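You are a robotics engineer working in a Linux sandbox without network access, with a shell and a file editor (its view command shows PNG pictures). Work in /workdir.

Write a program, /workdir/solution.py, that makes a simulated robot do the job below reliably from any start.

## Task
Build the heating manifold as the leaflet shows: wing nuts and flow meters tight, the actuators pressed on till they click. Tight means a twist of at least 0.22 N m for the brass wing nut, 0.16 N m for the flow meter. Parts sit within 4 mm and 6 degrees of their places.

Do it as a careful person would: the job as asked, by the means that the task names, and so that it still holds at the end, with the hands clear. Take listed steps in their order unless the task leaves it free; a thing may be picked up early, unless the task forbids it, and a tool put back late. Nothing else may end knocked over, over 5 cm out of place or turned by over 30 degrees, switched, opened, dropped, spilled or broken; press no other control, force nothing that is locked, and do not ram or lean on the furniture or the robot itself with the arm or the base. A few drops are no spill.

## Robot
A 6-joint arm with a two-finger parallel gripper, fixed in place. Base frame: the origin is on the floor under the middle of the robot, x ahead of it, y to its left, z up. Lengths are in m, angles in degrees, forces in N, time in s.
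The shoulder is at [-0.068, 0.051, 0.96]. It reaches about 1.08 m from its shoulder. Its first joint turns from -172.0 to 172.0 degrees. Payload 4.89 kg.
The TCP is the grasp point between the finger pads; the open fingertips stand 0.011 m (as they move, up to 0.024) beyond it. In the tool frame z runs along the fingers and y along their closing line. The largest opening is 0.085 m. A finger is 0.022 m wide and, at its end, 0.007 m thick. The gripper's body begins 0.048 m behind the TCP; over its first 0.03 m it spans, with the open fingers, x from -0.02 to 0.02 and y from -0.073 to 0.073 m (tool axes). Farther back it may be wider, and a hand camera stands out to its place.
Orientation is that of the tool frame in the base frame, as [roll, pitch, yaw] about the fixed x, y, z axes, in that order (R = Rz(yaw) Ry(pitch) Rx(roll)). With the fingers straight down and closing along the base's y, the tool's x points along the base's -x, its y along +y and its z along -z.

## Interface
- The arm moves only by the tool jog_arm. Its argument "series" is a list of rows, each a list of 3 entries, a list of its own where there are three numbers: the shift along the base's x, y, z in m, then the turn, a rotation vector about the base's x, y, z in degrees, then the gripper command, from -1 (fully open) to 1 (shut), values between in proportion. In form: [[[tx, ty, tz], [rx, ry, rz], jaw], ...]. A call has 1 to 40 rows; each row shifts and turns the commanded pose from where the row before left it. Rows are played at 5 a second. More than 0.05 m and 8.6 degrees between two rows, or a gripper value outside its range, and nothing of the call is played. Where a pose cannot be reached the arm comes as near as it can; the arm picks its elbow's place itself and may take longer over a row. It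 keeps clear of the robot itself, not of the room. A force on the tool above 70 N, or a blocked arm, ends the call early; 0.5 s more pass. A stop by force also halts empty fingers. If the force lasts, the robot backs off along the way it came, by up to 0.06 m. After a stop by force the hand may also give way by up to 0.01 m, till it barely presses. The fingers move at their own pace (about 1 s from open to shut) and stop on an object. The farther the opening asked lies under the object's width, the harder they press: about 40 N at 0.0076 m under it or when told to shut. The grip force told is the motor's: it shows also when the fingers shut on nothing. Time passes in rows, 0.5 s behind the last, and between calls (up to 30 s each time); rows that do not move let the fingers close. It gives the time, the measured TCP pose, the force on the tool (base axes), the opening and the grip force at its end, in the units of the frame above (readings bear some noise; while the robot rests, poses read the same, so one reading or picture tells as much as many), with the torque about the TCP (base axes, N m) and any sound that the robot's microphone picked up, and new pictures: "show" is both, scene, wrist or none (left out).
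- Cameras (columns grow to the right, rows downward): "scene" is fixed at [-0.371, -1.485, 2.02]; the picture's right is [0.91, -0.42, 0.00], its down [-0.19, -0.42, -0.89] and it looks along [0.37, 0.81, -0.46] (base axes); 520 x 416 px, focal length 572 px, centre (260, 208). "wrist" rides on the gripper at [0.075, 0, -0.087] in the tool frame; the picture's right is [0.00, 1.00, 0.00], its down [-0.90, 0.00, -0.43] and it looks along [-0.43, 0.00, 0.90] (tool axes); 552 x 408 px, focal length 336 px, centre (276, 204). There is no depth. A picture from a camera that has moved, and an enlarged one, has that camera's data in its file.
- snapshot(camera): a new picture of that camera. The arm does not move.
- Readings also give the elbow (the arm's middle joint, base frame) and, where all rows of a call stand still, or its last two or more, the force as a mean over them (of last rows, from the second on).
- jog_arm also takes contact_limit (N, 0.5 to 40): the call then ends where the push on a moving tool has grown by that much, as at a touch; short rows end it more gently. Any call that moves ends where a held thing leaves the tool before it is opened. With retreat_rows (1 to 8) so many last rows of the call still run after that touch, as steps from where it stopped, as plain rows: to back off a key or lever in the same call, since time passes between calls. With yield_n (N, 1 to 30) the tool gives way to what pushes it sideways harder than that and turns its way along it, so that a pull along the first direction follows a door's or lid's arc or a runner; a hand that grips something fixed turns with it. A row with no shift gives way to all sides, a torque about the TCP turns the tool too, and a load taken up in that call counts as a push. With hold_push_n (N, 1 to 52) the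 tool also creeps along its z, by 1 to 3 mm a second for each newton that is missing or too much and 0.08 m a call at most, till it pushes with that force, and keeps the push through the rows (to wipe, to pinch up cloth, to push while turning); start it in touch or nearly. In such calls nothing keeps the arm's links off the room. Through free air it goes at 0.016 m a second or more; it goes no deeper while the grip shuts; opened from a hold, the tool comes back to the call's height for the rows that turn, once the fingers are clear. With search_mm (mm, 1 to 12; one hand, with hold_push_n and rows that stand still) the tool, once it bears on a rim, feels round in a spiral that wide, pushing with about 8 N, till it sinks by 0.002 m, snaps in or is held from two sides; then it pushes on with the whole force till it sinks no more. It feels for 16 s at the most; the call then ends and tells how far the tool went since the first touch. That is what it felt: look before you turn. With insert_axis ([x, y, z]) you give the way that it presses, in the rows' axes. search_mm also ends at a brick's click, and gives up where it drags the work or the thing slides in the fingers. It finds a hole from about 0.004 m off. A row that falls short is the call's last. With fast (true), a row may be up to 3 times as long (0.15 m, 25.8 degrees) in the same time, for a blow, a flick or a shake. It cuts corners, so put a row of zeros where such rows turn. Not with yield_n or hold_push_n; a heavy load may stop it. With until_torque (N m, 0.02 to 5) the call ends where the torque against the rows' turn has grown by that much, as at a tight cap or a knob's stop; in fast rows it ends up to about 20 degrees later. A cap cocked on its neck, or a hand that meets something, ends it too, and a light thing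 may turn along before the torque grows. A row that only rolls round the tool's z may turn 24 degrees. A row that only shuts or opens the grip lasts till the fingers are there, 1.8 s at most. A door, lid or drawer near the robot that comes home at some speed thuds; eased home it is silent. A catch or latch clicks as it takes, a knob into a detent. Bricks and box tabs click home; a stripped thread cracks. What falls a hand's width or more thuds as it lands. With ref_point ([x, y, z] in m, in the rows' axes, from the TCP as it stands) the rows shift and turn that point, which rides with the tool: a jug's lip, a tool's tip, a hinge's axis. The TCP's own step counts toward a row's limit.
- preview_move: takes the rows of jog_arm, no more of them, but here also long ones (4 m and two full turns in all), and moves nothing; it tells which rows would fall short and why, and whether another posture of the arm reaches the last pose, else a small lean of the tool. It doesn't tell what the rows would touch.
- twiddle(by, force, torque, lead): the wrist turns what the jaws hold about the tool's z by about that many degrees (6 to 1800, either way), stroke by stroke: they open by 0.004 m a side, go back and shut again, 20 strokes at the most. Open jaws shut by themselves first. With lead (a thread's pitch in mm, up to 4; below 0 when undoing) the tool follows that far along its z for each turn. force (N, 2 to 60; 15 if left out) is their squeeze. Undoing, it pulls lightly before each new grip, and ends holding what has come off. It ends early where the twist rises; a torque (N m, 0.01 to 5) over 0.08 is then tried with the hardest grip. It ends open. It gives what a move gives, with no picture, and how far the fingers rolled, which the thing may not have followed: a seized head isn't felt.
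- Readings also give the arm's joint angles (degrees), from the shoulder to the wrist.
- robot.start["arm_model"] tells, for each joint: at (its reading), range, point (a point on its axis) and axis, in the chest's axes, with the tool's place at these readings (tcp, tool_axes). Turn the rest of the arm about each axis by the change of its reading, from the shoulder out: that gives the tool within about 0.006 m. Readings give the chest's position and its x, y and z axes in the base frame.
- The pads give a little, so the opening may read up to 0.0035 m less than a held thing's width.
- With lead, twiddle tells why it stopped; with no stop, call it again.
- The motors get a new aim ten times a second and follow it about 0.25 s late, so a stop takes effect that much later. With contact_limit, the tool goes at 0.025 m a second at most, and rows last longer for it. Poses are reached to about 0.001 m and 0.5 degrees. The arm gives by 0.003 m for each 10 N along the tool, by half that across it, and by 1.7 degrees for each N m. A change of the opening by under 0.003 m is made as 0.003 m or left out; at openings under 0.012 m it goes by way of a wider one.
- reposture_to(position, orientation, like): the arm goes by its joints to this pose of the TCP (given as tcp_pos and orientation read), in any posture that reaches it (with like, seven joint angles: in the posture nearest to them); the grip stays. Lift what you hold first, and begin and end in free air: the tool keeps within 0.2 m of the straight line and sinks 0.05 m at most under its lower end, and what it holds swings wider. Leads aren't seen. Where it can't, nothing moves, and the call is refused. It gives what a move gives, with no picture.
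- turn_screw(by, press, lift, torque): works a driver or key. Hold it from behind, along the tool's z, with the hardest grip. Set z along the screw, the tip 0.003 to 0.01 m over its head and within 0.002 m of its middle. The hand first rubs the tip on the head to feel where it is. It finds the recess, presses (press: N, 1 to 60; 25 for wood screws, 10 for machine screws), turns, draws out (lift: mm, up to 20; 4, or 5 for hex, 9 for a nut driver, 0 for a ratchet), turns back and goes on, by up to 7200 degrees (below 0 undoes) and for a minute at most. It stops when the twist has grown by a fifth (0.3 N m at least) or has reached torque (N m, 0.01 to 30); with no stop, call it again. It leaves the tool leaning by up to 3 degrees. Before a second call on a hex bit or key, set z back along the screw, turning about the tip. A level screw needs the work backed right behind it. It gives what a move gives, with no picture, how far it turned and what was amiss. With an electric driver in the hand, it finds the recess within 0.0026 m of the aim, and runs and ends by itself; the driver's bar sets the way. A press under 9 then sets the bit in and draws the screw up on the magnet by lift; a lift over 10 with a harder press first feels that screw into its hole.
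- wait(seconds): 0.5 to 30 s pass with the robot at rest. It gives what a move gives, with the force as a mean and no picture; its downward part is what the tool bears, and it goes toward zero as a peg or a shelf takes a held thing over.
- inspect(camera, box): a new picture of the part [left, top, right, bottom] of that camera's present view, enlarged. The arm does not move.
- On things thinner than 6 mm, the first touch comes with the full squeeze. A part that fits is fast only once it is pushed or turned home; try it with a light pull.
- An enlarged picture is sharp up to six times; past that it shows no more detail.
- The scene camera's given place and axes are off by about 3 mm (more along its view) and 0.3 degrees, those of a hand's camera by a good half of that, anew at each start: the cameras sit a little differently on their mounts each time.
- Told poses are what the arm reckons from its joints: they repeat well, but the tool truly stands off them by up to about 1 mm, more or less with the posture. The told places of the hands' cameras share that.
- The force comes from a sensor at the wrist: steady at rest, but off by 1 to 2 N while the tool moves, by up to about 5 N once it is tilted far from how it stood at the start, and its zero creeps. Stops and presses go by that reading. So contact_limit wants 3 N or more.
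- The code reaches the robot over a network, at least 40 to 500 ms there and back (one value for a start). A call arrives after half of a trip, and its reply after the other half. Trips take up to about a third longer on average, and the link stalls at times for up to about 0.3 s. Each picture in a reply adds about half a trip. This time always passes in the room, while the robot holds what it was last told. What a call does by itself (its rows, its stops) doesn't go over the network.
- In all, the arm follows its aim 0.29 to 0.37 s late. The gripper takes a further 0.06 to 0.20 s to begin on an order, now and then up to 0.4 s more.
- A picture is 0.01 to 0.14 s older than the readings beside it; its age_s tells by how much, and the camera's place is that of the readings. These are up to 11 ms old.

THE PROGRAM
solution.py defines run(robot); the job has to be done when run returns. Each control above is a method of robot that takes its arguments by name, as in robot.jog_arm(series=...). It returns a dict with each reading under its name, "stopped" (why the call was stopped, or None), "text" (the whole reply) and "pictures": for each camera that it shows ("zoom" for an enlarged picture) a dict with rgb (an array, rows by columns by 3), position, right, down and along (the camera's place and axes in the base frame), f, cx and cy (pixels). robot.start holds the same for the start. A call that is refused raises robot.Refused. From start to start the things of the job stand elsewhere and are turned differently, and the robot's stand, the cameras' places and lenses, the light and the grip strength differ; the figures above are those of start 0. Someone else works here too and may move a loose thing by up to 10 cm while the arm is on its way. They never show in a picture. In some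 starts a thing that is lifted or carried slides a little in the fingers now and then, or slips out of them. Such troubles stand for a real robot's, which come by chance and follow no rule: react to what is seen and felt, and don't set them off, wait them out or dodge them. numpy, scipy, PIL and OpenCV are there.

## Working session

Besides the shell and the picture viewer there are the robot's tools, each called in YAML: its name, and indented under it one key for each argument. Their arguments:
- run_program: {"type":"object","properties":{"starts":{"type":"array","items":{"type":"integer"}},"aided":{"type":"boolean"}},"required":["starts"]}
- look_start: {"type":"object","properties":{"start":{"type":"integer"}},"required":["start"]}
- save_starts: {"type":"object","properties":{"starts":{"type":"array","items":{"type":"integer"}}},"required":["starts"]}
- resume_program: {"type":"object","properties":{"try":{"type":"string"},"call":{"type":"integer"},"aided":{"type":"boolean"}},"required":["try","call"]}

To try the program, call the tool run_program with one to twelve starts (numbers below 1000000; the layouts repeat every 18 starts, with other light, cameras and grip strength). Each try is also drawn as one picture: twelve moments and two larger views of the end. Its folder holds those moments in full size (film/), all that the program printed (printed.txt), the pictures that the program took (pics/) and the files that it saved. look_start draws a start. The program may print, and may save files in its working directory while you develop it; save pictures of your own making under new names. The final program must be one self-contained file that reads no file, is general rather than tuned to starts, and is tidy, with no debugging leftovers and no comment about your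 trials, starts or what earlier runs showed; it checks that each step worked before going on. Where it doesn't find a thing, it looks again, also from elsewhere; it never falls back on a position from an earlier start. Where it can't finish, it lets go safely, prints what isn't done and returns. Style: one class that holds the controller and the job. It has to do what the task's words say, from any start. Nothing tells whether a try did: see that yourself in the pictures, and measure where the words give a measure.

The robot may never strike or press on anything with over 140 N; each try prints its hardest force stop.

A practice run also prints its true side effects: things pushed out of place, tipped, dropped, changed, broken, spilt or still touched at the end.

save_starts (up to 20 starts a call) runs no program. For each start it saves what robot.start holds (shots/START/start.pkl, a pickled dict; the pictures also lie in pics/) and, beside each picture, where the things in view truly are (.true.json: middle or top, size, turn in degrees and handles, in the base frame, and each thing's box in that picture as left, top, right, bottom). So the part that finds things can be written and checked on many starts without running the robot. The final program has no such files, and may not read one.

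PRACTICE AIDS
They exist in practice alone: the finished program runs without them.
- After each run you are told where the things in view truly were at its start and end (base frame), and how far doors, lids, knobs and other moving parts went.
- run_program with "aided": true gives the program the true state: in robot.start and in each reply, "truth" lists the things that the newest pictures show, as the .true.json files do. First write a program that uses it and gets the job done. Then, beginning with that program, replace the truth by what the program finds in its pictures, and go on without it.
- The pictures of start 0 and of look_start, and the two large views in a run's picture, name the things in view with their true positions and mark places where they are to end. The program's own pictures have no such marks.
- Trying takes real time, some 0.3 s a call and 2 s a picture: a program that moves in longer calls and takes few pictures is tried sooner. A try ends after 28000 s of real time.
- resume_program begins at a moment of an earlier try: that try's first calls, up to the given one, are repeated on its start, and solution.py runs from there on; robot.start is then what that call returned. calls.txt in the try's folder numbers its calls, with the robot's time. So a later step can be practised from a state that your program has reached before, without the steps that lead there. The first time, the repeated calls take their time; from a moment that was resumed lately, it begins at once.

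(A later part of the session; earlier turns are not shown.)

```bash
cd /workdir && sed -n 341,680p src/g_job.py
```

```text
    def holding(self):
        return abs(self.reading["opening"] - self.grip.width) < 4 * MM

    def pick_up(self, thing, grip):
        """Takes a thing. Tells False, with nothing done, if a close look shows that it calls for a new plan."""
        self.travel(backed(grip.tool, 60 * MM), grip.width + SLACK)
        view = self.look()
        where, support = fit_resting([view], thing.name, thing.pose, self.scene(thing))
        self.note("hover", thing.name, support, (where - thing.pose)[:3, 3] / MM, turn_between(thing.pose, where)[2], view=view, things=[(thing.name, where)])
        if support < 0.35:
            self.forget(thing)
            raise Trouble(f"the {thing.name} is not where it was")
        tool, thing.pose = where @ inverse(thing.pose) @ grip.tool, where
        if np.linalg.norm(tool[:3, 3] - grip.tool[:3, 3]) > 4 * MM or np.linalg.norm(turn_between(grip.tool, tool)) > 10:
            return False
        self.glide(tool, contact_limit=6)
        if np.linalg.norm(tool[:3, 3] - self.tool[:3, 3]) > 3 * MM:
            raise Trouble(f"the fingers met something by the {thing.name}")
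        self.grip, self.opening = grip, 0.0
        view = self.look()
        if not self.holding():
            self.set_fingers(grip.width + SLACK)
            raise Trouble(f"the fingers missed the {thing.name}")
        miss = inverse(self.tool) @ tool
        self.held, self.downward = thing, -self.tool[2, :3]
        self.inside = self.sighted = pose(miss[:3, 3] * (1, 0, 1), spin(Y, turn_between(np.eye(4), miss)[1])) @ grip.inside
        self.fit_held(view, lifted=False)
        self.back_off()
        return True

    def fit_held(self, view, lifted=True):
        """Corrects the held thing's pose in the hand.

        One picture tells distance badly, so a lifted thing is compared with how it looked when it was taken.
        """
        pinch, solids, axes = self.grip.pinch, KINDS[self.held.name].solids, view.tool[:3, :3].T
        downs = np.array([self.downward, -view.tool[2, :3]])
        starts = [shifted(self.sighted, down * slide) for down in downs for slide in (4 * MM, 8 * MM, 13 * MM) if lifted]
        fits = [fit([view], solids, view.tool @ start, axes * [[4], [1], [4]], axes * [[0.5], [6], [0.5]],
                    self.scene(), (4, 3, 2, 1, 0.5), pinch) for start in [self.sighted, *starts]]
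        where, support = max(fits, key=lambda found: found[1] + 0.04 * (found is fits[0]))
        where = inverse(view.tool) @ where
        shift, turn = apply(where, pinch) - apply(self.sighted, pinch), turn_between(self.sighted, where)[1]
        self.note("inhand" if lifted else "taken", self.held.name, support, shift / MM, turn, view=view, things=[(self.held.name, view.tool @ where)])
        if support < 0.15:
            return
        sight = unit(apply(where, pinch) - self.mount[:3, 3])
        slid = lifted and np.linalg.norm(np.cross(shift, sight)) > 1.0 * MM
        leeway = 0.7 ** 2 * np.eye(3) + 4 ** 2 * downs.T @ downs * slid
        blur = 0.3 ** 2 * np.eye(3) + 5 ** 2 * np.outer(sight, sight)
        centre = apply(self.inside, pinch)
        change = pose(centre + leeway @ np.linalg.solve(leeway + blur, shift), spin(Y, turn * lifted * ramp(abs(turn), 2, 6))) @ pose(-centre)
        self.inside, self.sighted = change @ self.inside, change @ self.sighted if lifted else where

    def height_over(self, goal):
        """How high the held thing is over a pose. It must still be in the hand."""
        if not self.holding():
            raise Trouble(f"the {self.held.name} has left the hand")
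        return (self.tool @ self.inside)[2, 3] - goal[2, 3]

    def hover(self, goal, height):
        """Brings the held thing so high over a goal and sees how it lies in the hand. Gives the view."""
        self.travel(shifted(goal, Z * height) @ inverse(self.inside))
        view = self.look()
        self.height_over(goal)
        self.fit_held(view)
        return view

    def lower(self, goal, rim):
        """Lines the held thing up just over the rim and lets it down till it touches. Gives its height over the goal."""
        self.settle_at(shifted(goal, Z * (rim + 5 * MM)) @ inverse(self.inside))
        self.glide(shifted(goal, -Z * 6 * MM) @ inverse(self.inside), contact_limit=8 if self.held.name in BARS else 4)
        return self.height_over(goal)

    def let_go(self, where):
        self.set_fingers(self.grip.width + SLACK)
        self.held.pose, self.held = where, None
        self.back_off(60 * MM)

    def put_down(self, goal, rest):
        """Lets the held thing go at a goal on the bench, from which it comes to a rest."""
        self.hover(goal, 25 * MM)
        height = self.lower(goal, 0)
        self.note("put", self.held.name, height / MM)
        if height > 8 * MM:
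            raise Trouble(f"the {self.held.name} did not come down where it should")
        self.let_go(rest)

    def is_caught(self):
        """Whether the held part is stopped on every side."""
        for way in (X, -X, Y, -Y):
            before = self.force
            if not self.nudge(way * 2.5 * MM, contact_limit=3):
                resistance = (before - self.force) @ way
                self.nudge(-way * 2.5 * MM)
                if resistance < 2.5:
                    return False
        return True

    def is_in(self, goal):
        """Whether the held part has entered its seat. A thread goes in too little for the height alone to tell."""
        height = self.height_over(goal)
        self.note("height", self.held.name, height / MM)
        return -5 * MM < height < 5 * MM and self.is_caught() if self.held.name in THREADS else -5 * MM < height < 3.2 * MM

    def insert(self, goal, index):
        """Sets the held part into its seat, feeling for the way in where it doesn't drop in by itself."""
        thing, step = self.held, STEPS[self.held.name]
        base = self.all_of(step.base)[0]
        place, rim = inverse(base.pose) @ goal, step.rim - step.rest
        self.clicked = False
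        for attempt in range(4):
            view = self.hover(base.pose @ place, rim + (80 if thing.name in BARS else 24) * MM)
            parts = self.assembly() if base is self.frame else [base]
            if self.fit_assembly(view, parts, (base.pose @ place)[:3, 3]) < 0.2 and attempt == 0:
                self.find_manifold()
                continue
            goal = base.pose @ place
            self.lower(goal, rim)
            if step.rest:
                self.pause(3, hold_push_n=8, insert_axis=[0, 0, -1])
            entered = self.is_in(goal)
            if not entered and self.height_over(goal) > -2.5 * MM:
                self.pause(3, hold_push_n=10, search_mm=4, insert_axis=[0, 0, -1])
                self.note("SEARCH", (inverse(goal) @ self.tool @ self.inside)[:3, 3] / MM, self.reading["stopped"])
                entered = self.is_in(goal)
            if entered:
                thing.seat = index
                self.let_go(goal)
                return
            self.note("AGAIN", thing.name)
            self.glide(shifted(self.tool, Z * (rim + 20 * MM - self.height_over(goal))))
        raise Trouble(f"the {thing.name} did not go into its seat")

    def true_up(self, bar):
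        """Measures, from just over it, where a bar has come to lie in its slots."""
        view = self.look()
        x, y, _ = bar.pose[:3, :3].T
        where, support = fit([view], KINDS[bar.name].solids, bar.pose, (3 * x, 0.5 * y), (0.2 * Z,), self.scene(bar), (4, 2, 1, 0.5))
        self.note("true_up", bar.name, support, (inverse(bar.pose) @ where)[:3, 3] / MM, view=view, things=[(bar.name, where)])
        if support > 0.3:
            bar.pose = where

    # fastening

    def pinch_pose(self, thing, roll):
        """The tool pose that pinches a nut or a meter from above, at that angle of the last joint."""
        thread = THREADS[thing.name]
        return from_above(thing.pose[:3, 3] + Z * (thread.tips + tip_reach(thread.width)), roll)

    def straddle(self, thing, first):
        """Lowers the open fingers round a nut or a meter in its seat; those of a nut face its wing tips."""
        def lined_up():
            wings = heading(self.pinch_pose(thing, first)[:3, 1]) - heading(thing.pose[:3, 0])
            return self.pinch_pose(thing, first + (wings % 180 if thing.name == "nut" else 0))

        self.travel(shifted(lined_up(), Z * 60 * MM), THREADS[thing.name].width + SLACK)
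        view = self.look()
        base = self.all_of(STEPS[thing.name].base)[0]
        self.fit_assembly(view, [part for part in self.assembly() if part is not thing] if base is self.frame else [base], thing.pose[:3, 3])
        fits = [fit_resting([view], thing.name, start, self.scene(thing), (3, 2, 1, 0.5))
                for start in turned(thing.pose, 20)[:9 if thing.name == "nut" else 1]]
        where, support = max(fits, key=lambda found: found[1])
        self.note("on top", thing.name, support, (where - thing.pose)[:3, 3] / MM, turn_between(thing.pose, where)[2], view=view, things=[(thing.name, where)])
        if support < 0.15:
            self.forget(thing)
            raise Trouble(f"the {thing.name} is not in its seat")
        thing.pose = pose((where[:3, 3] + thing.pose[:3, 3]) / 2, where[:3, :3])
        if np.linalg.norm(turn_between(self.tool, lined_up())) > 20:
            self.glide(shifted(lined_up(), Z * 60 * MM))
        if self.glide(lined_up(), contact_limit=6):
            raise Trouble(f"the fingers met something by the {thing.name}")

    def twirl(self, degrees, pace, sink=0.0):
        """Poses that first give way to the sideways force, then turn the hand clockwise by so many degrees a row."""
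        start = shifted(self.tool, flat(self.force) * 0.1 * MM * (np.linalg.norm(flat(self.force)) > 2))
        return [pose(start[:3, 3] - Z * sink * share, spin(Z, -degrees * share) @ start[:3, :3])
                for share in np.linspace(0, 1, int(np.ceil(abs(degrees) / pace)) + 1)]

    def new_pinch(self, thing, back):
        """Opens, turns the wrist back by so many degrees and pinches again."""
        width, tools = THREADS[thing.name].width, self.twirl(-back, 23)
        self.opening = 0.0
        self.play(tools + tools[-1:] * 3, [width + SLACK] * (len(tools) + 2) + [0.0])
        self.note("p%.1f/%.0f" % (self.reading["opening"] / MM, np.linalg.norm(flat(self.force))), end=" ")
        if abs(self.reading["opening"] - width) > 2.5 * MM:
            self.set_fingers(width + SLACK)
            raise Trouble(f"the fingers missed the {thing.name}")

    def stroke(self, thing, degrees, pace, **options):
        """Turns the pinched thing on, following its thread. Tells whether the robot stopped early."""
        def sink(turn):
            return STEPS[thing.name].rest * np.ptp(np.minimum(1, (thing.turned + np.array([0, turn])) / THREADS[thing.name].degrees))

        start = self.roll
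        stopped = self.play(self.twirl(degrees, pace, sink(degrees)), **options)
        thing.pose = pose(thing.pose[:3, 3] - Z * sink(self.roll - start), spin(Z, start - self.roll) @ thing.pose[:3, :3])
        thing.turned += self.roll - start
        return stopped

    def screw_in(self, thing):
        """Runs a nut or a meter down in long strokes, then tightens it in short ones until the wrist feels its twist."""
        thread = THREADS[thing.name]
        lowest = shifted(self.pinch_pose(thing, 0), -Z * STEPS[thing.name].rest)[:3, 3]
        first, last = roll_window(relief(self.scene(thing)), lowest, thread.width + SLACK)
        stride = 180 if thing.name == "nut" else last - first
        self.note("window", first, last)
        self.straddle(thing, first)
        zero, snug_at, felt = self.reading["torque"][2], None, 0
        self.new_pinch(thing, 0)
        while felt < 2:
            if thing.turned > 2 * thread.degrees:
                raise Trouble(f"the {thing.name} does not get tight")
            if self.roll > (first + stride if snug_at is None else last) - 5:
                self.new_pinch(thing, stride)
            if snug_at is None:
                degrees = max(first + stride - self.roll, 5)
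                far = thing.turned + degrees < thread.degrees - 240
                if self.stroke(thing, degrees, 23 if far else 11, until_torque=0.1):
                    snug_at = thing.turned
                    self.note("snug", round(snug_at), self.reading["stopped"][17:40], end=" | ")
                self.note("s%.0f" % np.linalg.norm(flat(self.force)), end=" ")
            else:
                self.stroke(thing, 4, 2)
                twist = self.reading["torque"][2] - zero
                self.note("t", twist, end=" ")
                felt += twist > thread.twist
                if twist < 0.08 and thing.turned > snug_at + 20:
                    snug_at = None
        self.note("tight", round(thing.turned), (self.tool[:3, 3] - lowest) / MM)
        self.set_fingers(thread.width + SLACK)
        self.back_off(70 * MM)

    def press_on(self, thing):
        """Presses an actuator down by its cap, ever harder, until it clicks."""
        home = self.seat_of(thing.name, thing.seat)
        cap = home[:3, 3] + Z * (56 * MM + tip_reach(0))
        first, last = roll_window(relief(self.scene(thing)), cap, 0)
        now = np.clip(self.roll, first, last)
        if not self.clicked:
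            self.travel(from_above(cap + Z * 25 * MM, now), 0.0)
            self.glide(from_above(cap - Z * 4 * MM, now), contact_limit=4)
            self.note("cap", (self.tool[:3, 3] - cap) / MM)
            if abs(self.tool[2, 3] - cap[2] - 1 * MM) > 3 * MM:
                raise Trouble("the actuator does not sit on its adapter")
            for force in (25, 40, 52, 52):
                if not self.clicked:
                    self.pause(5, hold_push_n=force)
            self.note("pressed", force, (self.tool[:3, 3] - cap) / MM, self.reading.get("heard"), self.clicked)
            self.back_off()
        if not self.clicked:
            raise Trouble("the actuator did not click")
        thing.pose = home

    # the job

    def seated(self, name, index):
        return next((thing for thing in self.all_of(name) if thing.seat == index), None)

    def install(self, name, index):
        """Fills one seat and fastens what is in it."""
        for _ in range(8):
            if self.seated(name, index):
                break
            thing, move, final = self.plan(name, index)
            self.note("plan", name, index, thing.name, "final" if final else "STOPOVER", round(angle(move.grip.tool[:3, 2], -Z)), move.cost)
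            if self.pick_up(thing, move.grip):
                if final:
                    self.insert(move.goal, index)
                else:
                    self.put_down(move.goal, move.rest)
        thing = self.seated(name, index)
        if thing is None:
            raise Trouble(f"no {name} got to its seat")
        if name in THREADS:
            self.screw_in(thing)
        elif name == "actuator":
            self.press_on(thing)
        elif name in BARS:
            self.true_up(thing)
        thing.done = True

    def free_hand(self):
        """Puts back what the hand still holds, and draws the hand clear."""
        if self.held and self.holding():
            self.back_off()
            self.put_down(self.held.pose, self.held.pose)
        else:
            if self.held:
                self.forget(self.held)
                self.held = None
            self.back_off(60 * MM)

    def clear_site(self):
        """Moves away the parts that the manifold would shut in."""
        for _ in range(8):
            moves = ((thing, self.move_aside(thing, self.frame.pose[:3, 3])) for thing in self.shut_in())
            thing, move = next((pair for pair in moves if pair[1]), (None, None))
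            if not move:
                return
            self.note("aside", thing.name, round(angle(move.grip.tool[:3, 2], -Z)), move.cost)
            if self.pick_up(thing, move.grip):
                self.put_down(move.goal, move.rest)

    def persist(self, action, *arguments):
        """Does an action; after a trouble it frees the hand, looks at the bench again and starts over."""
        place = None
        for attempts_left in range(4, -1, -1):
            try:
                if place is not None:
                    self.free_hand()
                    self.find_manifold()
                    self.review(place)
                action(*arguments)
                self.checkpoint()
                return
            except Trouble as trouble:
                self.note("TROUBLE", trouble)
                self.checkpoint()
                if not attempts_left:
                    raise
                place = self.tool[:3, 3]

    def build(self):
        if self.area is None:
            self.survey()
            self.checkpoint()
            self.persist(self.clear_site)
        for name, step in STEPS.items():
            for index in range(len(step.places)):
                if not (self.seated(name, index) and self.seated(name, index).done):
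                    self.persist(self.install, name, index)
```

```bash
cd /workdir && ls runs | tail -20; for s in 0 4 9 13; do echo "== $s"; grep -v truth-est runs/023_start$s/notes.txt | grep -v " found " | tail -22 | cut -c1-220; done
```

```text
017_start0
018_start0
019_start0
019_start1
019_start13
019_start9
020_start9
021_start9
022_start0
022_start1
022_start13
022_start9
023_start0
023_start1
023_start13
023_start2
023_start4
023_start9
024_start4
025_start4
== 0
483 t1230 base 0.64 [-0.2  0.1 -0. ] -0.06
563 t1387 TROUBLE no meter can be taken
566 t1392 base 0.63 [-0.1 -0.2 -0. ] 0.09
650 t1559 TROUBLE no meter can be taken
653 t1563 base 0.65 [ 0.  0. -0.] -0.03
733 t1723 TROUBLE no meter can be taken
Traceback (most recent call last):
  File "solution.py", line 1668, in run
    try: b.build(); print('DONE')
         ~~~~~~~^^
  File "solution.py", line 1617, in build
    self.persist(self.install, name, index)
    ~~~~~~~~~~~~^^^^^^^^^^^^^^^^^^^^^^^^^^^
  File "solution.py", line 1599, in persist
    action(*arguments)
    ~~~~~~^^^^^^^^^^^^
  File "solution.py", line 1550, in install
    thing, move, final = self.plan(name, index)
                         ~~~~~~~~~^^^^^^^^^^^^^
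  File "solution.py", line 1282, in plan
    raise Trouble(f"no {name} can be taken")
<run_path>.Trouble: no meter can be taken
== 4
209 t563 hover nut 0.29 [ 1.3 -0.8  0. ] 0.80
209 t563 TROUBLE the nut is not where it was
212 t570 base 0.62 [ 0.1  0.1 -0. ] -0.09
216 t579 plan nut 1 nut final 38 3.10
218 t584 hover nut 0.31 [ 1.2 -0.8  0. ] 0.99
218 t584 TROUBLE the nut is not where it was
Traceback (most recent call last):
  File "solution.py", line 1668, in run
    try: b.build(); print('DONE')
         ~~~~~~~^^
  File "solution.py", line 1617, in build
    self.persist(self.install, name, index)
    ~~~~~~~~~~~~^^^^^^^^^^^^^^^^^^^^^^^^^^^
  File "solution.py", line 1599, in persist
    action(*arguments)
    ~~~~~~^^^^^^^^^^^^
  File "solution.py", line 1552, in install
    if self.pick_up(thing, move.grip):
       ~~~~~~~~~~~~^^^^^^^^^^^^^^^^^^
  File "solution.py", line 1297, in pick_up
    raise Trouble(f"the {thing.name} is not where it was")
<run_path>.Trouble: the nut is not where it was
== 9
495 t1043 base 0.57 [ 0.1  0.3 -0. ] -0.03
571 t1182 plan nut 1 nut STOPOVER 15 10.55
573 t1192 hover nut 0.57 [-0.5  0.3  0. ] 8.62
573 t1192 plan nut 1 nut STOPOVER 15 9.56
575 t1196 hover nut 0.56 [-0.3 -0.4  0. ] 1.17
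578 t1202 TROUBLE the fingers missed the nut
Traceback (most recent call last):
  File "solution.py", line 1668, in run
    try: b.build(); print('DONE')
         ~~~~~~~^^
  File "solution.py", line 1617, in build
    self.persist(self.install, name, index)
    ~~~~~~~~~~~~^^^^^^^^^^^^^^^^^^^^^^^^^^^
  File "solution.py", line 1599, in persist
    action(*arguments)
    ~~~~~~^^^^^^^^^^^^
  File "solution.py", line 1552, in install
    if self.pick_up(thing, move.grip):
       ~~~~~~~~~~~~^^^^^^^^^^^^^^^^^^
  File "solution.py", line 1308, in pick_up
    raise Trouble(f"the fingers missed the {thing.name}")
<run_path>.Trouble: the fingers missed the nut
== 13
Traceback (most recent call last):
  File "solution.py", line 1668, in run
    try: b.build(); print('DONE')
         ~~~~~~~^^
  File "solution.py", line 1617, in build
    self.persist(self.install, name, index)
    ~~~~~~~~~~~~^^^^^^^^^^^^^^^^^^^^^^^^^^^
  File "solution.py", line 1596, in persist
    self.free_hand()
    ~~~~~~~~~~~~~~^^
  File "solution.py", line 1572, in free_hand
    self.put_down(self.held.pose, self.held.pose)
    ~~~~~~~~~~~~~^^^^^^^^^^^^^^^^^^^^^^^^^^^^^^^^
  File "solution.py", line 1367, in put_down
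    self.hover(goal, 25 * MM)
    ~~~~~~~~~~^^^^^^^^^^^^^^^
  File "solution.py", line 1348, in hover
    self.travel(shifted(goal, Z * height) @ inverse(self.inside))
    ~~~~~~~~~~~^^^^^^^^^^^^^^^^^^^^^^^^^^^^^^^^^^^^^^^^^^^^^^^^^^
  File "solution.py", line 1034, in travel
    raise Trouble("there is no clear way")
<run_path>.Trouble: there is no clear way
```

```bash
cd /workdir && cat dev.py tplan2.py tih2.py nts.py lg.py crop.py sst.py; ls /tmp/world*.pkl | wc -l
```

```text
import os,pickle,glob,sys
_d=os.path.dirname(os.path.abspath(__file__))
for _f in sorted(glob.glob(_d+'/src/[a-f]_*.py')): exec(compile(open(_f).read(),_f,'exec'))
np.set_printoptions(precision=4,suppress=True,linewidth=150)
if 'MOUNT' not in globals(): MOUNT=pose((0.075,0,-0.087),Rotation.from_euler('xz',(-25.47,90),degrees=True).as_matrix())
def rundir(st): return glob.glob(f'/workdir/runs/00[56]_start{st}')[0]+'/'
def benchcol(st): return np.median(pickle.load(open(rundir(st)+'s1.pkl','rb'))[0]['rgb'][20:250].reshape(-1,3),0)
def truth(st): return pickle.load(open(rundir(st)+'truth.pkl','rb'))
def mkview(f,st,corr=np.eye(4),hand=True):
    pic,l=pickle.load(open(f if f.endswith('.pkl') else f+'.pkl','rb'))
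    R=Rotation.from_matrix(np.c_[pic['right'],pic['down'],pic['along']]).as_matrix()
    told=pose(pic['position'],R)
    v=SimpleNamespace(told=told,pose=told@corr,f=pic['f'],centre=np.array([pic['cx'],pic['cy']]),size=np.array(pic['rgb'].shape[1::-1]),rgb=pic['rgb'],maps=colour_maps(pic['rgb'],benchcol(st)),hand=[])
    tool=pose(l['tcp_pos'],Rotation.from_euler('xyz',l['orientation'],degrees=True).as_matrix()); v.tool=tool
    if '/00' not in f or '/008' in f:
        Rt=R@MOUNT[:3,:3].T; v.tool=tool=pose(tool[:3,3],Rt); v.told=tool@MOUNT; v.pose=v.told@corr
    if hand: v.hand=[(hand_shape(round(l['opening']/MM))[:8],tool)]
    return v
def draw(view,items,scale=1.0,others=(),gamma=0.8):
    im=(255*(view.rgb[:,:,::-1]/255.)**gamma).astype(np.uint8)
    im=cv2.resize(im,None,fx=scale,fy=scale,interpolation=cv2.INTER_CUBIC)
    for solids,where in items:
        P,px,n,c=outline(view,solids,where,others,count=900)
        for p in px*scale:
            im[min(int(p[1]),im.shape[0]-1),min(int(p[0]),im.shape[1]-1)]=(0,255,0)
    return im[::-1,::-1].copy()
def stack(ims,cols,name):
    rows=[ims[i:i+cols] for i in range(0,len(ims),cols)]
    out=[]
    for r in rows:
        H=max(i.shape[0] for i in r); out.append(np.hstack([np.pad(i,((0,H-i.shape[0]),(0,0),(0,0))) for i in r]))
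    W=max(i.shape[1] for i in out)
    cv2.imwrite(f'/workdir/pics/{name}.png',np.vstack([np.pad(i,((0,0),(0,W-i.shape[1]),(0,0))) for i in out]))
def loadview(f,mount=None,bench=None):
    d=pickle.load(open(f,'rb')); rgb=d['rgb']
    b=bench if bench is not None else d['bench'] if d['bench'] is not None else np.median(rgb[...,1])*np.array([1.23,1,0.77])
    return SimpleNamespace(tool=d['tool'],pose=d['pose'] if mount is None else d['tool']@mount,f=d['f'],centre=d['centre'],size=np.array(rgb.shape[1::-1]),rgb=rgb,maps=colour_maps(rgb,b),
        hand=[(hand_shape(round(d['opening']/MM))[:8],d['tool'])],opening=d['opening'],bench=b)
from dev import *
import time
exec(open('src/g_job.py').read())
for st in map(int,sys.argv[1:]):
    W=pickle.load(open(f'/tmp/world{st}.pkl','rb')); b=ManifoldBuilder(SimpleNamespace(start={})); t0=time.time()
    for n,w in W: b.add(n,w@pose(rotation=spin(Z,float(os.environ.get("ROLL",0)))) if n=="nut" else w)
    b.frame=b.things[0]; b.area=ConvexHull([t.pose[:2,3] for t in b.things if t.name!='carton']).equations; out=[]
    for th in b.shut_in():
        m=b.move_aside(th,b.frame.pose[:3,3]); out.append('ASIDE:'+th.name+('%d/%d'%(angle(m.grip.tool[:3,2],-Z),m.grip.width*1e3) if m else 'FAIL'))
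        if m: th.pose=m.rest
    for name,step in STEPS.items():
        for k in range(min(len(step.places),len(b.all_of(name)))):
            L=[]
            for it in range(6):
                try: th,m,final=b.plan(name,k)
                except Trouble as e: L.append('FAIL'); break
                L.append(('' if th.name==name else th.name[0].upper())+('' if final else 'M%d/'%angle(m.goal[:3,2],Z))+'%d'%angle(m.grip.tool[:3,2],-Z)+('!' if narrowness(relief(b.scene(th)),m.grip.tool,m.grip.width)>1 else '')+('' if m.grip.width==HOLDS[th.name][0].width else '[%d]'%(m.grip.width*1e3)))
                th.pose=m.rest
                if final:
                    th.seat=k
                    th.pose=shifted(m.goal,-Z*step.rest); break
            out.append(name[0]+':'+','.join(L))
    print(st,'%.0fs'%(time.time()-t0),' '.join(out[:]).replace('f:0 r:0 ',''),flush=True)
from dev import *
def load(f):
    d=pickle.load(open(f,'rb')); v=SimpleNamespace(**d); v.size=np.array(v.rgb.shape[1::-1]); v.maps=colour_maps(v.rgb,v.bench)
    v.hand=[(hand_shape(round(v.opening/MM))[:8],v.tool)]; v.others=[(KINDS[n].solids,p) for n,p,s in v.scene]; return v
def one(v,name,start,pinch,sig,others):
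    axes=v.tool[:3,:3].T
    sight=unit(apply(v.tool@start,pinch)-v.pose[:3,3])
    w,s=fit([v],KINDS[name].solids,v.tool@start,(4*unit(np.cross(axes[1],sight)),axes[1]),(axes[1]*sig,) if sig>1 else (),others,(4,3,2,1,.5),pinch)
    return inverse(v.tool)@w,s
if __name__=='__main__':
  for run in sys.argv[1:]:
    fs=sorted(glob.glob(f'runs/{run}/v*.pkl')); H=[pickle.load(open(f,'rb'))['held'] for f in fs]; out=[]
    for i in range(1,len(fs)):
        if H[i] and not H[i-1]:
            name,inside,grip,down,_=H[i]; a,b=load(fs[i-1]),load(fs[i]); at=a.tool@grip.inside
            oa=[(s,p) for s,p in a.others if np.linalg.norm((p-at)[:3,3])>0.008]
            sight=unit(apply(grip.inside,grip.pinch)-(inverse(a.tool)@a.pose)[:3,3]); lat=unit(np.cross(Y,sight))
            p0=apply(grip.inside,grip.pinch); r=[]
            A,sa=one(a,name,grip.inside,grip.pinch,.3,oa); Bq,sb=one(b,name,A,grip.pinch,.3,b.others); C,sc=one(b,name,A,grip.pinch,6,b.others)
            pa,pb=apply(A,grip.pinch),apply(Bq,grip.pinch)
            out.append('%s%s%d %.1f>%.1f (%.2f|%+.2f %.0f)'%(fs[i][-7:-4],name[0],angle(down,Z),(pa-p0)@lat*1e3,(pb-pa)@lat*1e3,sb,sc-sb,turn_between(A,C)[1]))
    print(run,'; '.join(out),flush=True)
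# nt.py RUN a b [regex] : notes between calls a and b, with truth errors joined
import sys,re
run,a,b=sys.argv[1],int(sys.argv[2]),int(sys.argv[3]); pat=sys.argv[4] if len(sys.argv)>4 else ''
t=open(f'runs/{run}/notes.txt').read().replace('\n      truth-est',' T'); n=0
for l in t.split('\n'):
    m=re.search(r'(?:^| )(\d+) t\d+ ',l)
    if m: n=int(m.group(1))
    if a<=n<=b and re.search(pat,l):
        l=re.sub(r' t\d+ ',' ',l); l=re.sub(r'stopped in row \d+: ','',l); l=l.replace('; the commanded pose is now the measured one','').replace('it sank and bears again, or is held from two sides','sank'); l=re.sub(r'\[ +','[',re.sub(r'  +',' ',l))
        l=re.sub(r'(p\d+\.\d/\d+ s\d+ ){2,}','.. ',l); print(l[:int(sys.argv[5]) if len(sys.argv)>5 else 200])
# lg.py RUN a b : compact call log
import sys,re
run,a,b=sys.argv[1],int(sys.argv[2]),int(sys.argv[3]); t=open(f'runs/{run}/log.txt').read().replace('\n    -> ',' => ')
for l in t.split('\n'):
    if l and a<=int(l.split()[0])<=b:
        n=l.split()[0]; arg,_,rep=l.partition(' => ')
        arg=re.sub(r"array|np\.float64|['(){}]| jog_arm|r: \[0\., 0\., 0\.\]","",arg); arg=re.sub(r'(\d\.\d)\d',r'\1',arg).replace(' ','').replace('contact_limit','cl').replace('insert_axis:[0,0,-1],','').replace(',r:[0.,0.,0.]','').replace('rows:','n')[len(n):]
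        g=lambda k:(re.search(k+r': (\[[^\]]*\]|[-\d.]+)',rep) or [0,''])[1].replace(' ','')
        p=eval(g('tcp_pos')); ex=' '.join(x for x in rep.split(' | ') if re.match('heard|stopped|out of|search|felt|it ',x))
        print(n,arg,'=> t%s'%g('time'),'[%.1f %.1f %.1f]'%tuple(1e3*x for x in p),g('orientation'),'F'+g('contact_force'),'T'+g('torque'),'o%.1f'%(1e3*float(g('opening'))),re.sub('; the commanded.*','',ex)[:110])
# crop.py OUT half scale files... : crops overlays round their green outline
import cv2,numpy as np,sys
out,h,sc=sys.argv[1],int(sys.argv[2]),float(sys.argv[3]); ims=[]
for f in sys.argv[4:]:
    im=cv2.imread('runs/'+f+'.png'); g=(im[:,:,1]==255)&(im[:,:,0]==0); ys,xs=np.nonzero(g); cx,cy=(int(xs.mean()),int(ys.mean())) if len(xs) else (276,204)
    im=cv2.copyMakeBorder(im,h,h,h,h,0); c=cv2.resize(im[cy:cy+2*h,cx:cx+2*h],None,fx=sc,fy=sc,interpolation=cv2.INTER_CUBIC)
    cv2.putText(c,f[-14:],(3,12),0,.4,(255,255,255)); ims.append(c)
n=min(len(ims),max(1,int(1500//ims[0].shape[1])))
while len(ims)%n: ims.append(ims[0]*0)
cv2.imwrite('pics/'+out+'.png',np.vstack([np.hstack(ims[i:i+n]) for i in range(0,len(ims),n)]))
# sst.py RUN [stateN] : list things in a saved state against the layout's truth
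from dev import *
import re
NAMES={'manifold frame':'frame','flow bar':'flow bar','return bar':'return bar','bar clamp':'clamp','lock ring':'ring','brass wing nut':'nut','flow meter':'meter','valve actuator':'actuator','meter holder':'holder','leaflet':'leaflet'}
for run in sys.argv[1:]:
    run,_,n=run.partition(':')
    f=f'runs/{run}/state{int(n):03d}.pkl' if n else sorted(glob.glob(f'runs/{run}/state*.pkl'))[0]
    S=pickle.load(open(f,'rb')); st=int(run.split('start')[1])%18; T=truth(st); out=[]
    for t in S['things']:
        c=middle_of(t.name,t.pose); d=min([np.hypot(*(np.array(q['centre'])-c)[:2])*1e3 for q in T if NAMES.get(q['name'])==t.name],default=999)
        tilt=round(angle(t.pose[:3,2],Z))
        out.append(t.name[:3]+('%.0f'%d if d<20 else '(%.3f,%.3f)'%tuple(c[:2]))+('^%d'%tilt if tilt!=round(angle(KINDS[t.name].rests[0][:3,2],Z)) else '')+('#%d'%t.seat if t.seat is not None else ''))
    print(run,len(out),' '.join(out),'mount',(S['mount']-MOUNT)[:3,3]*1e3,turn_between(MOUNT,S['mount']).round(2))
18
```

```bash
cd /workdir && python3 nts.py 023_start4 100 220 '' 170 | tail -60; echo; python3 nts.py 023_start9 100 600 'TROUBLE|plan|put|inhand|hover|height' 150 | head -50
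```

```text
109 window -160 160
111 base 0.45 [0.5 -0.1 -0. ] -0.02 T frame [1.6 -1.1 0.4]
111 on top nut 0.56 [1. -0.4 0. ] -0.31 T nut [0.8 0.2 -0.2]
.. p38.8/1 snug 2128 the torque grew by the | s1 t 0.25 t 0.32 t 0.41 t 0.52 142 tight 2142 [1.2 -0.2 -1.6]
144 plan nut 1 nut STOPOVER 0 9.00
146 hover nut 0.67 [0.5 -0.1 0. ] -2.30 T nut [0.3 -0.5 -0.4]
148 taken nut 0.66 [1.7 -0.8 -2.1] 1.89 T nut [0.2 0.3 0.6]
151 inhand nut 0.80 [-4. 0.3 5.7] -6.01 T nut [1. 0.1 0.3]
154 put nut -0.25
156 plan nut 1 nut final 45 3.05
158 hover nut 0.55 [-0.1 -2.6 0. ] 3.56 T nut [1.7 1.2 -0.4]
158 plan nut 1 nut STOPOVER 0 3.72
160 hover nut 0.77 [1.4 0.8 0. ] -2.44 T nut [0.7 0.1 -0.4]
163 TROUBLE the fingers missed the nut
166 base 0.61 [-0.5 -0. -0. ] -0.06 T frame [1.1 -1. 0.4]
stock actuator 0.78 | stock actuator 0.58 | stock actuator 0.40 | stock ring 0.73 | stock nut 0.00 | 170 found nut 0.51 [638.5 302.5]
174 found nut 0.58 [637.2 302.9]
174 plan nut 1 nut final 30 3.57
176 hover nut 0.38 [2. -0.3 0. ] 5.53 T nut [-1.3 -2.1 -1.4]
176 plan nut 1 nut STOPOVER 0 3.72
178 hover nut 0.50 [-1. -0.9 0. ] -0.62 T nut [-0.4 -1.1 -1.4]
180 taken nut 0.40 [0.7 -0.3 0.7] -7.62 T nut [-0.4 -1.1 -1.4]
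184 inhand nut 0.41 [-0.6 -0.8 0.3] -3.35 T nut [0.3 0.4 -1.7]
187 put nut -0.34
189 plan nut 1 nut final 0 0.00
191 hover nut 0.01 [1. -0.9 0. ] 0.06 T nut [7. -18.1 -4.2]
191 TROUBLE the nut is not where it was
194 base 0.63 [-0.1 -0.2 -0. ] -0.04 T frame [1.6 -1. 0.4]
stock ring 0.71 | stock meter 0.73 | stock meter 0.67 | stock meter 0.61 | stock meter 0.61 | 198 found nut 0.61 [240.2 548.9]
198 plan nut 1 nut final 38 3.10
200 hover nut 0.32 [0.4 0.5 0. ] 1.67 T nut [0.1 0.5 -1.4]
200 TROUBLE the nut is not where it was
203 base 0.64 [-0.1 -0.1 -0. ] -0.00 T frame [1.7 -0.8 0.4]
stock ring 0.72 | stock meter 0.67 | stock meter 0.67 | stock meter 0.61 | stock meter 0.53 | 207 found nut 0.57 [239.4 549.7]
207 plan nut 1 nut final 37 3.10
209 hover nut 0.29 [1.3 -0.8 0. ] 0.80 T nut [0.1 1.1 -1.4]
209 TROUBLE the nut is not where it was
212 base 0.62 [0.1 0.1 -0. ] -0.09 T frame [1.8 -0.7 0.4]
stock ring 0.73 | stock meter 0.64 | stock meter 0.66 | stock meter 0.54 | stock meter 0.62 | 216 found nut 0.58 [239.7 549.8]
216 found nut 0.28 [452.9 464.7]
216 plan nut 1 nut final 38 3.10
218 hover nut 0.31 [1.2 -0.8 0. ] 0.99 T nut [-0.1 1. -1.4]
218 TROUBLE the nut is not where it was
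Traceback (most recent call last):
 File "solution.py", line 1668, in run
 try: b.build(); print('DONE')
 ~~~~~~~^^
 File "solution.py", line 1617, in build
 self.persist(self.install, name, index)
 ~~~~~~~~~~~~^^^^^^^^^^^^^^^^^^^^^^^^^^^
 File "solution.py", line 1599, in persist
 action(*arguments)
 ~~~~~~^^^^^^^^^^^^
 File "solution.py", line 1552, in install
 if self.pick_up(thing, move.grip):
 ~~~~~~~~~~~~^^^^^^^^^^^^^^^^^^
 File "solution.py", line 1297, in pick_up
 raise Trouble(f"the {thing.name} is not where it was")
<run_path>.Trouble: the nut is not where it was


118 plan flow bar 0 flow bar final 0 0.00
120 hover flow bar 0.67 [-0.4 0.3 0. ] -0.22 T flow bar [0.8 -1.3 -0.2]
125 inhand flow bar 0.42 [-1.4 0.1 1.1] -0.01 T flow bar [0.4 -0.8 -0. ]
127 height flow bar -0.37
130 plan return bar 0 return bar final 0 0.00
132 hover return bar 0.60 [-0.2 -0.4 0. ] -0.58 T return bar [0.3 0. -0.2]
137 inhand return bar 0.48 [1. -0.3 -0.9] 0.77 T return bar [0.6 -0.5 0.3]
140 height return bar -0.69
143 plan clamp 0 clamp final 0 0.00
145 hover clamp 0.54 [0.7 0.4 0. ] 0.12 T clamp [1.7 -2. -0. ]
150 inhand clamp 0.52 [-0.2 0.1 1.1] -0.46 T clamp [1.6 -0.2 0.3]
152 height clamp -1.33
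154 plan clamp 1 clamp final 0 0.00
156 hover clamp 0.52 [-1. -1.2 0. ] 0.11 T clamp [1.6 -0.3 -0. ]
161 inhand clamp 0.53 [1.3 0.1 -1.5] 0.76 T clamp [0.3 -1.8 -0.1]
164 height clamp 17.70
165 height clamp -1.40
167 plan nut 0 nut final 45 3.05
169 hover nut 0.53 [1.4 -2. 0. ] -2.72 T nut [-0.5 1.3 -0.4]
174 inhand nut 0.61 [-1.3 0.3 2.1] -2.27 T nut [2.3 -2.1 -1.2]
177 height nut 1.48
219 plan nut 1 nut STOPOVER 15 9.97
221 hover nut 0.57 [-0. -1.3 0. ] -1.83 T nut [2.7 -1.4 -0.4]
226 TROUBLE the nut has left the hand
305 plan nut 1 nut STOPOVER 15 10.55
307 hover nut 0.53 [-0.6 -0. 0. ] 9.37 T nut [1. -2.6 -0.4]
307 plan nut 1 nut STOPOVER 15 9.56
309 hover nut 0.55 [-0.1 0. 0. ] 0.29 T nut [1.1 -2.7 -0.4]
312 TROUBLE the fingers missed the nut
395 plan nut 1 nut STOPOVER 15 10.55
397 hover nut 0.57 [-0.7 0.2 0. ] 7.90 T nut [1.6 -2.2 -0.4]
397 plan nut 1 nut STOPOVER 15 9.56
399 hover nut 0.56 [-0.1 0. 0. ] 0.65 T nut [1.6 -2.4 -0.4]
402 TROUBLE the fingers missed the nut
485 plan nut 1 nut STOPOVER 15 10.55
487 hover nut 0.56 [0. 0.4 0. ] 6.65 T nut [1.7 -2.7 -0.4]
487 plan nut 1 nut STOPOVER 15 9.56
489 hover nut 0.53 [-0.3 -0.5 0. ] 1.36 T nut [1.9 -2.5 -0.4]
492 TROUBLE the fingers missed the nut
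571 plan nut 1 nut STOPOVER 15 10.55
573 hover nut 0.57 [-0.5 0.3 0. ] 8.62 T nut [1.5 -2.6 -0.4]
573 plan nut 1 nut STOPOVER 15 9.56
575 hover nut 0.56 [-0.3 -0.4 0. ] 1.17 T nut [1.7 -2.4 -0.4]
578 TROUBLE the fingers missed the nut
```

```bash
cd /workdir && python3 nts.py 023_start13 100 400 '' 170 | tail -50; ls runs/024_start4 runs/025_start4; cat body2.py
```

```text
208 taken meter 0.58 [6.5 -0.2 -4.1] 7.25 T meter [0.5 -0.1 0.4]
211 inhand meter 0.61 [-2. 0.2 0.9] -2.79 T meter [-1.3 -2.7 -1.3]
211 base 0.67 [-0.5 0.9 -0. ] -0.02 T frame [-0.5 0.7 -0.1]
214 height meter -0.07
220 window -160 160
223 base 0.76 [-0.2 -0.6 -0. ] -0.18 T frame [-0. -0.1 -0.1]
223 on top meter 0.51 [-0.3 0.1 0. ] 1.21 T meter [0.4 -0.4 0.2]
.. p26.0/1 snug 1066 : the torque grew by th | s2 t 0.23 t 0.27 t 0.28 235 tight 1076 [-0.2 -0.3 3.9]
237 plan meter 1 meter final 38 3.05
239 hover meter 0.52 [-0.1 0.2 0. ] 0.17 T meter [0.5 0.2 0.4]
241 taken meter 0.55 [1.9 -0.4 -3.6] 1.60 T meter [0.3 0.1 0.4]
244 inhand meter 0.53 [-0.5 0.1 -0. ] -1.76 T meter [0.3 0.1 -0.3]
244 base 0.42 [0.2 -0.8 -0. ] -0.02 T frame [-0.2 0.4 -0.1]
247 height meter -0.20
253 window -150 -40
255 base 0.56 [-0.6 0.6 -0. ] -0.00 T frame [-0.4 1.2 -0.1]
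255 on top meter 0.51 [-0.1 0.3 0. ] -3.49 T meter [1. -0.6 -0.8]
.. p26.0/0 snug 1064 : the torque grew by th | s1 t 0.21 t 0.25 t 0.29 t 0.30 280 tight 1079 [-0.3 0.5 2.2]
282 plan meter 2 meter final 46 6.44
284 hover meter 0.67 [-0.6 0.4 0. ] 1.01 T meter [0.3 0.6 0.4]
286 taken meter 0.59 [0.7 -0.2 -0.7] 0.97 T meter [-0.1 0.1 0.3]
289 inhand meter 0.63 [-2. 0.1 2.1] -3.42 T meter [0.1 -0.2 0. ]
289 base 0.54 [-0.5 -0.8 -0. ] 0.78 T frame [0.1 0.6 -0.1]
292 height meter 0.58
298 window -150 -40
300 base 0.32 [-0. 0.5 -0. ] -0.36 T frame [0.2 0.2 -0.1]
300 on top meter 0.46 [0.1 -0.2 0. ] -2.09 T meter [0.2 -0.5 -0.8]
.. p25.6/1 snug 1065 : the torque grew by th | s0 t 0.16 t 0.14 t 0.19 t 0.24 t 0.29 t 0.28 327 tight 1087 [-0. 0.6 0.6]
329 plan meter 3 meter STOPOVER 15 0.22
331 hover meter 0.61 [-0.5 -0.2 0. ] 0.42 T meter [-0.1 0.3 0.4]
333 taken meter 0.62 [0.4 -0.2 -1.2] 1.42 T meter [-0.1 0.8 0.4]
336 inhand meter 0.56 [-0.3 0. 0.5] -0.71 T meter [0.4 0.3 -0. ]
338 put meter -0.09
340 plan meter 3 meter final 45 2.94
342 hover meter 0.20 [-1.4 1.2 0. ] -4.00 T meter [-4.3 1. 0.4]
342 TROUBLE the meter is not where it was
345 base 0.60 [0.5 -1.3 -0. ] -0.43 T frame [0.2 -0. -0.1]
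stock actuator 0.78 | stock actuator 0.60 | stock actuator 0.62 | stock actuator 0.45 | 349 found meter 0.62 [560.8 263.8]
349 plan meter 3 meter final 45 2.94
351 hover meter 0.42 [0.2 -0.6 0. ] 0.21 T meter [-0.1 -0.1 0.4]
353 taken meter 0.62 [6.6 0. -4. ] 6.80 T meter [-0.4 -0. 0.4]
356 inhand meter 0.56 [-3.8 -0.1 3.8] -3.82 T meter [0.6 1.6 -1.6]
356 base 0.36 [-0.8 0.9 -0. ] 0.04 T frame [-0.3 1.2 -0.1]
359 height meter 0.73
365 window -140 -40
367 base 0.35 [0.4 0.7 -0. ] 0.13 T frame [0.5 0.3 -0.1]
367 on top meter 0.48 [0.2 -0.3 0. ] -2.53 T meter [-0.3 -0.3 -0.8]
.. p25.6/3 snug 1061 the torque grew by the | s2 t 0.15 t 0.20 t 0.19 t 0.26 t 0.29 t 0.32 396 tight 1083 [0.4 0.5 1.3]
398 plan ring 0 ring final 0 0.30
400 hover ring 0.75 [-0. -0.5 0. ] 6.26 T ring [-0.3 0.1 -0.5]
runs/024_start4:
calls.txt
film
film.png
log.txt
notes.txt
p_0.png
p_shut.png
p_up.png
p_w30.png
p_w35.png
p_w39.png
p_w43.png
pics
printed.txt
solution.py

runs/025_start4:
calls.txt
film
film.png
log.txt
notes.txt
printed.txt
solution.py
def run(robot):
    b=Dev(robot); b.opening=robot.start['opening']
    def say(tag): print(tag,round(b.reading['opening']*1e3,1),b.reading['grip_force'],b.force,round(b.tool[2,3]*1e3,1))
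    home=b.tool
    for dz,ws in ((0,(43,39,35.5,30,0)),(0.8,(43,39,35.5,30,0)),(-1,(0,)),(0,(40,0)),(0,(0,))):
        b.glide(shifted(home,Z*dz*MM)); b.settle_at(shifted(home,Z*dz*MM)); 
        for w in ws: b.set_fingers(w*MM)
        b.pause(5); say('%s %s'%(dz,ws))
        if b.reading['opening']<0.034: break
        b.set_fingers(0.049)
```

```bash
cd /workdir && python3 nts.py 023_start13 398 900 '' 170 | tail -42; python3 lg.py 023_start9 220 228; cat runs/025_start4/printed.txt | head -20
```

```text
504 height actuator 7.36
504 AGAIN actuator
507 inhand actuator 0.50 [-0.5 0. -0.8] 0.30 T actuator [-4.3 7.1 3.5]
507 base 0.00 [0. 0. 0.] 0.00 T frame [-1.1 1.4 -0.1]
511 height actuator 7.52
512 SEARCH [-0.1 0.5 7. ] None
512 height actuator 6.99
512 AGAIN actuator
515 inhand actuator 0.47 [-0.5 0. -1.5] 1.53 T actuator [-4.6 7.3 3.3]
515 base 0.00 [0. 0. 0.] 0.00 T frame [-1.1 1.4 -0.1]
519 height actuator 8.08
520 SEARCH [-0.4 0.4 7.1] None
520 height actuator 7.10
520 AGAIN actuator
521 TROUBLE the actuator did not go into its seat
523 TROUBLE there is no clear way
524 TROUBLE there is no clear way
525 TROUBLE there is no clear way
526 TROUBLE there is no clear way
Traceback (most recent call last):
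 File "solution.py", line 1668, in run
 try: b.build(); print('DONE')
 ~~~~~~~^^
 File "solution.py", line 1617, in build
 self.persist(self.install, name, index)
 ~~~~~~~~~~~~^^^^^^^^^^^^^^^^^^^^^^^^^^^
 File "solution.py", line 1596, in persist
 self.free_hand()
 ~~~~~~~~~~~~~~^^
 File "solution.py", line 1572, in free_hand
 self.put_down(self.held.pose, self.held.pose)
 ~~~~~~~~~~~~~^^^^^^^^^^^^^^^^^^^^^^^^^^^^^^^^
 File "solution.py", line 1367, in put_down
 self.hover(goal, 25 * MM)
 ~~~~~~~~~~^^^^^^^^^^^^^^^
 File "solution.py", line 1348, in hover
 self.travel(shifted(goal, Z * height) @ inverse(self.inside))
 ~~~~~~~~~~~^^^^^^^^^^^^^^^^^^^^^^^^^^^^^^^^^^^^^^^^^^^^^^^^^^
 File "solution.py", line 1034, in travel
 raise Trouble("there is no clear way")
<run_path>.Trouble: there is no clear way

220 n24,d:[437.3,-158.9,-90.4],r:[19.0,-4.7,-113.9],jaw:0.2 => t491.8 [869.2 532.6 826.8] [-180.0,15.0,-154.2] F[-0.4,-0.3,0.0] T[0.03,-0.05,-0.02] o33.2 
221 show:wrist,n1,d:[0.,0.,0.],jaw:0.2 => t492.8 [869.3 532.5 827.1] [-180.0,15.0,-154.2] F[0.0,0.0,-0.4] T[0.0,-0.01,-0.02] o33.2 
222 cl:6,n2,d:[0.2,-1.2,-59.3],r:[0.,0.,-1.9],jaw:0.2 => t496.1 [869.5 531.5 767.5] [180.0,14.9,-156.2] F[-0.3,-0.1,-0.1] T[0.01,-0.04,0.0] o33.2 
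223 show:wrist,n1,d:[0.,0.,0.],jaw:1.0 => t497.7 [869.6 531.4 767.7] [180.0,15.0,-156.2] F[0.1,-0.5,0.4] T[0.04,-0.01,0.01] o21.6 
224 n2,d:[0.,0.,50.],jaw:1.0 => t498.9 [869.4 531.5 818.2] [180.0,15.0,-156.2] F[-0.5,0.4,-0.4] T[-0.07,-0.05,-0.05] o0.0 stopped in row 2: the held thing left the tool
225 n22,d:[-184.9,-301.5,-24.9],r:[1.6,12.7,116.1],jaw:1.0 => t504.2 [684.1 229.5 792.8] [-179.9,15.0,-39.5] F[0.4,0.0,-0.6] T[0.01,0.09,0.01] o0.0 
226 show:wrist,n1,d:[0.,0.,0.],jaw:1.0 => t505.2 [684.1 229.6 793.0] [-179.9,15.0,-39.5] F[0.1,-0.1,-0.4] T[0.02,0.05,0.0] o0.0 
227 n2,d:[-0.0,-0.0,60.],jaw:1.0 => t506.5 [684.3 229.8 853.0] [-179.9,14.9,-39.5] F[-0.1,0.2,-1.1] T[0.0,0.01,-0.02] o0.0 
228 n14,d:[-209.4,320.6,222.5],r:[-35.3,-1.9,-95.4],jaw:-1.0 => t510.3 [474.7 550.7 1075.7] [179.9,-10.3,-139.0] F[0.6,0.4,-0.2] T[-0.07,0.08,-0.03] o85.3 
0 (43, 39, 35.5, 30, 0) 16.0 37.9 [ 2.5 -2.5 11. ] 769.8
```

```bash
cd /workdir && python3 nts.py 023_start0 100 480 'height meter|SEARCH|TROUBLE' 150; grep -n "height meter 2.8" runs/023_start0/notes.txt | head -2
```

```text
222 height meter 2.80
230 TROUBLE the meter is not in its seat
320 height meter 1.68
366 height meter 1.41
416 TROUBLE the meter is not where it was
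433 height meter 1.82
473 TROUBLE no meter can be taken
stock actuator 0.57 | stock ring 0.64 | stock meter 0.39 | 480 TROUBLE no meter can be taken
130:222 t591 height meter 2.80
```

```bash
cd /workdir && python3 lg.py 023_start0 219 228 | cut -c1-230; python3 lg.py 023_start0 317 326 | cut -c1-230
```

```text
219 cl:6,n1,d:[-2.8,-0.3,-18.0],r:[0.2,1.2,0.1],jaw:1.0 => t587.7 [522.7 752.4 845.8] [180.0,-51.7,-20.7] F[2.2,-1.0,2.3] T[0.18,0.49,0.11] o25.7 
220 cl:6,n1,d:[0.5,-0.1,0.5],r:[-0.0,-0.0,-0.2],jaw:1.0 => t588.8 [523.9 752.0 847.0] [180.0,-51.7,-20.7] F[2.2,-0.9,1.9] T[0.16,0.45,0.09] o25.7 
221 cl:4,n1,d:[-0.6,0.2,-14.3],r:[-0.0,-0.0,-0.2],jaw:1.0 => t590.2 [522.8 751.8 841.5] [-180.0,-51.7,-21.2] F[2.8,-0.6,3.3] T[0.15,0.45,0.08] o25.7 stopped in row 1: the force on the tool changed by as much as was asked
222 hold_push_n:8,n3,d:[0.,0.,0.],jaw:1.0 => t591.8 [522.7 751.8 841.4] [-179.9,-51.9,-21.3] F[2.6,-1.6,8.3] T[0.09,0.43,0.07] o25.7 
223 cl:3,n1,d:[2.5,0.,0.],jaw:1.0 => t593.3 [523.6 752.3 841.3] [-180.0,-51.8,-21.2] F[2.6,-1.1,4.9] T[0.14,0.43,0.08] o25.7 stopped in row 1: the force on the tool changed by as much as was asked
224 cl:3,n1,d:[-2.5,0.,0.],jaw:1.0 => t594.6 [523.1 752.2 841.4] [-180.0,-51.7,-21.2] F[1.8,-0.7,4.9] T[0.18,0.49,0.11] o25.7 stopped in row 1: the force on the tool changed by as much as was asked
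225 cl:3,n1,d:[0.,2.5,0.],jaw:1.0 => t595.8 [523.2 752.7 841.3] [-179.9,-51.7,-21.3] F[2.2,-1.1,5.5] T[0.17,0.45,0.1] o25.7 stopped in row 1: the force on the tool changed by as much as was asked
226 cl:3,n1,d:[0.,-2.5,0.],jaw:1.0 => t597.0 [523.2 752.0 841.3] [179.9,-51.8,-21.2] F[2.8,-2.3,5.9] T[0.11,0.53,0.03] o25.7 stopped in row 1: the force on the tool changed by as much as was asked
227 n1,d:[0.,0.,0.],jaw:0.1 => t598.3 [523.7 752.8 838.1] [179.9,-51.8,-21.2] F[2.3,-0.7,1.9] T[0.12,0.4,0.07] o36.5 
228 n3,d:[0.0,0.0,60.],jaw:0.1 => t599.8 [523.7 753.0 898.7] [179.9,-51.7,-21.2] F[3.0,-0.8,2.5] T[0.15,0.55,0.02] o36.5 heard: thud
317 show:wrist,n1,d:[0.,0.,0.],jaw:1.0 => t791.5 [532.7 733.4 863.5] [180.0,-60.4,69.1] F[-3.1,-2.2,-1.4] T[0.3,-0.29,-0.26] o25.7 
318 cl:6,n1,d:[1.7,1.9,-19.9],r:[-0.0,0.0,0.0],jaw:1.0 => t793.5 [534.9 735.5 843.3] [180.0,-60.4,69.1] F[-3.6,-2.5,-1.5] T[0.32,-0.32,-0.3] o25.7 
319 cl:4,n1,d:[-0.4,-0.2,-13.4],r:[-0.0,0.0,0.0],jaw:1.0 => t794.9 [534.4 734.4 837.5] [179.7,-60.5,69.4] F[-3.5,-2.2,-1.3] T[0.39,-0.46,-0.29] o25.2 stopped in row 1: the force on the tool changed by as much as was asked
320 hold_push_n:8,n3,d:[0.,0.,0.],jaw:1.0 => t796.4 [534.4 734.3 837.4] [179.9,-60.8,69.2] F[-3.9,-2.5,9.0] T[0.43,-0.51,-0.32] o25.2 
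321 cl:3,n1,d:[2.5,0.,0.],jaw:1.0 => t797.7 [534.4 734.3 837.4] [179.8,-60.8,69.4] F[-3.6,-2.5,-1.0] T[0.36,-0.38,-0.29] o25.2 stopped in row 1: the force on the tool changed by as much as was asked
322 cl:3,n1,d:[-2.5,0.,0.],jaw:1.0 => t799.1 [534.4 734.3 837.4] [179.8,-60.8,69.3] F[-3.0,-2.6,-1.4] T[0.39,-0.36,-0.31] o25.2 stopped in row 1: the force on the tool changed by as much as was asked
323 cl:3,n1,d:[0.,2.5,0.],jaw:1.0 => t800.4 [534.4 734.3 837.4] [179.8,-60.8,69.3] F[-3.3,-2.7,-1.6] T[0.34,-0.37,-0.35] o25.2 stopped in row 1: the force on the tool changed by as much as was asked
324 cl:3,n1,d:[0.,-2.5,0.],jaw:1.0 => t801.8 [534.4 734.3 837.4] [179.8,-60.8,69.4] F[-3.1,-2.1,-1.2] T[0.35,-0.34,-0.28] o25.2 stopped in row 1: the force on the tool changed by as much as was asked
325 n1,d:[0.,0.,0.],jaw:0.1 => t803.2 [534.4 734.3 837.4] [179.8,-60.8,69.3] F[-3.4,-2.6,-1.7] T[0.39,-0.35,-0.29] o36.7 
326 n3,d:[-0.1,0.0,60.],jaw:0.1 => t804.7 [534.4 734.5 897.0] [179.8,-60.7,69.3] F[-3.3,-2.4,-2.0] T[0.44,-0.32,-0.29] o36.7 
```

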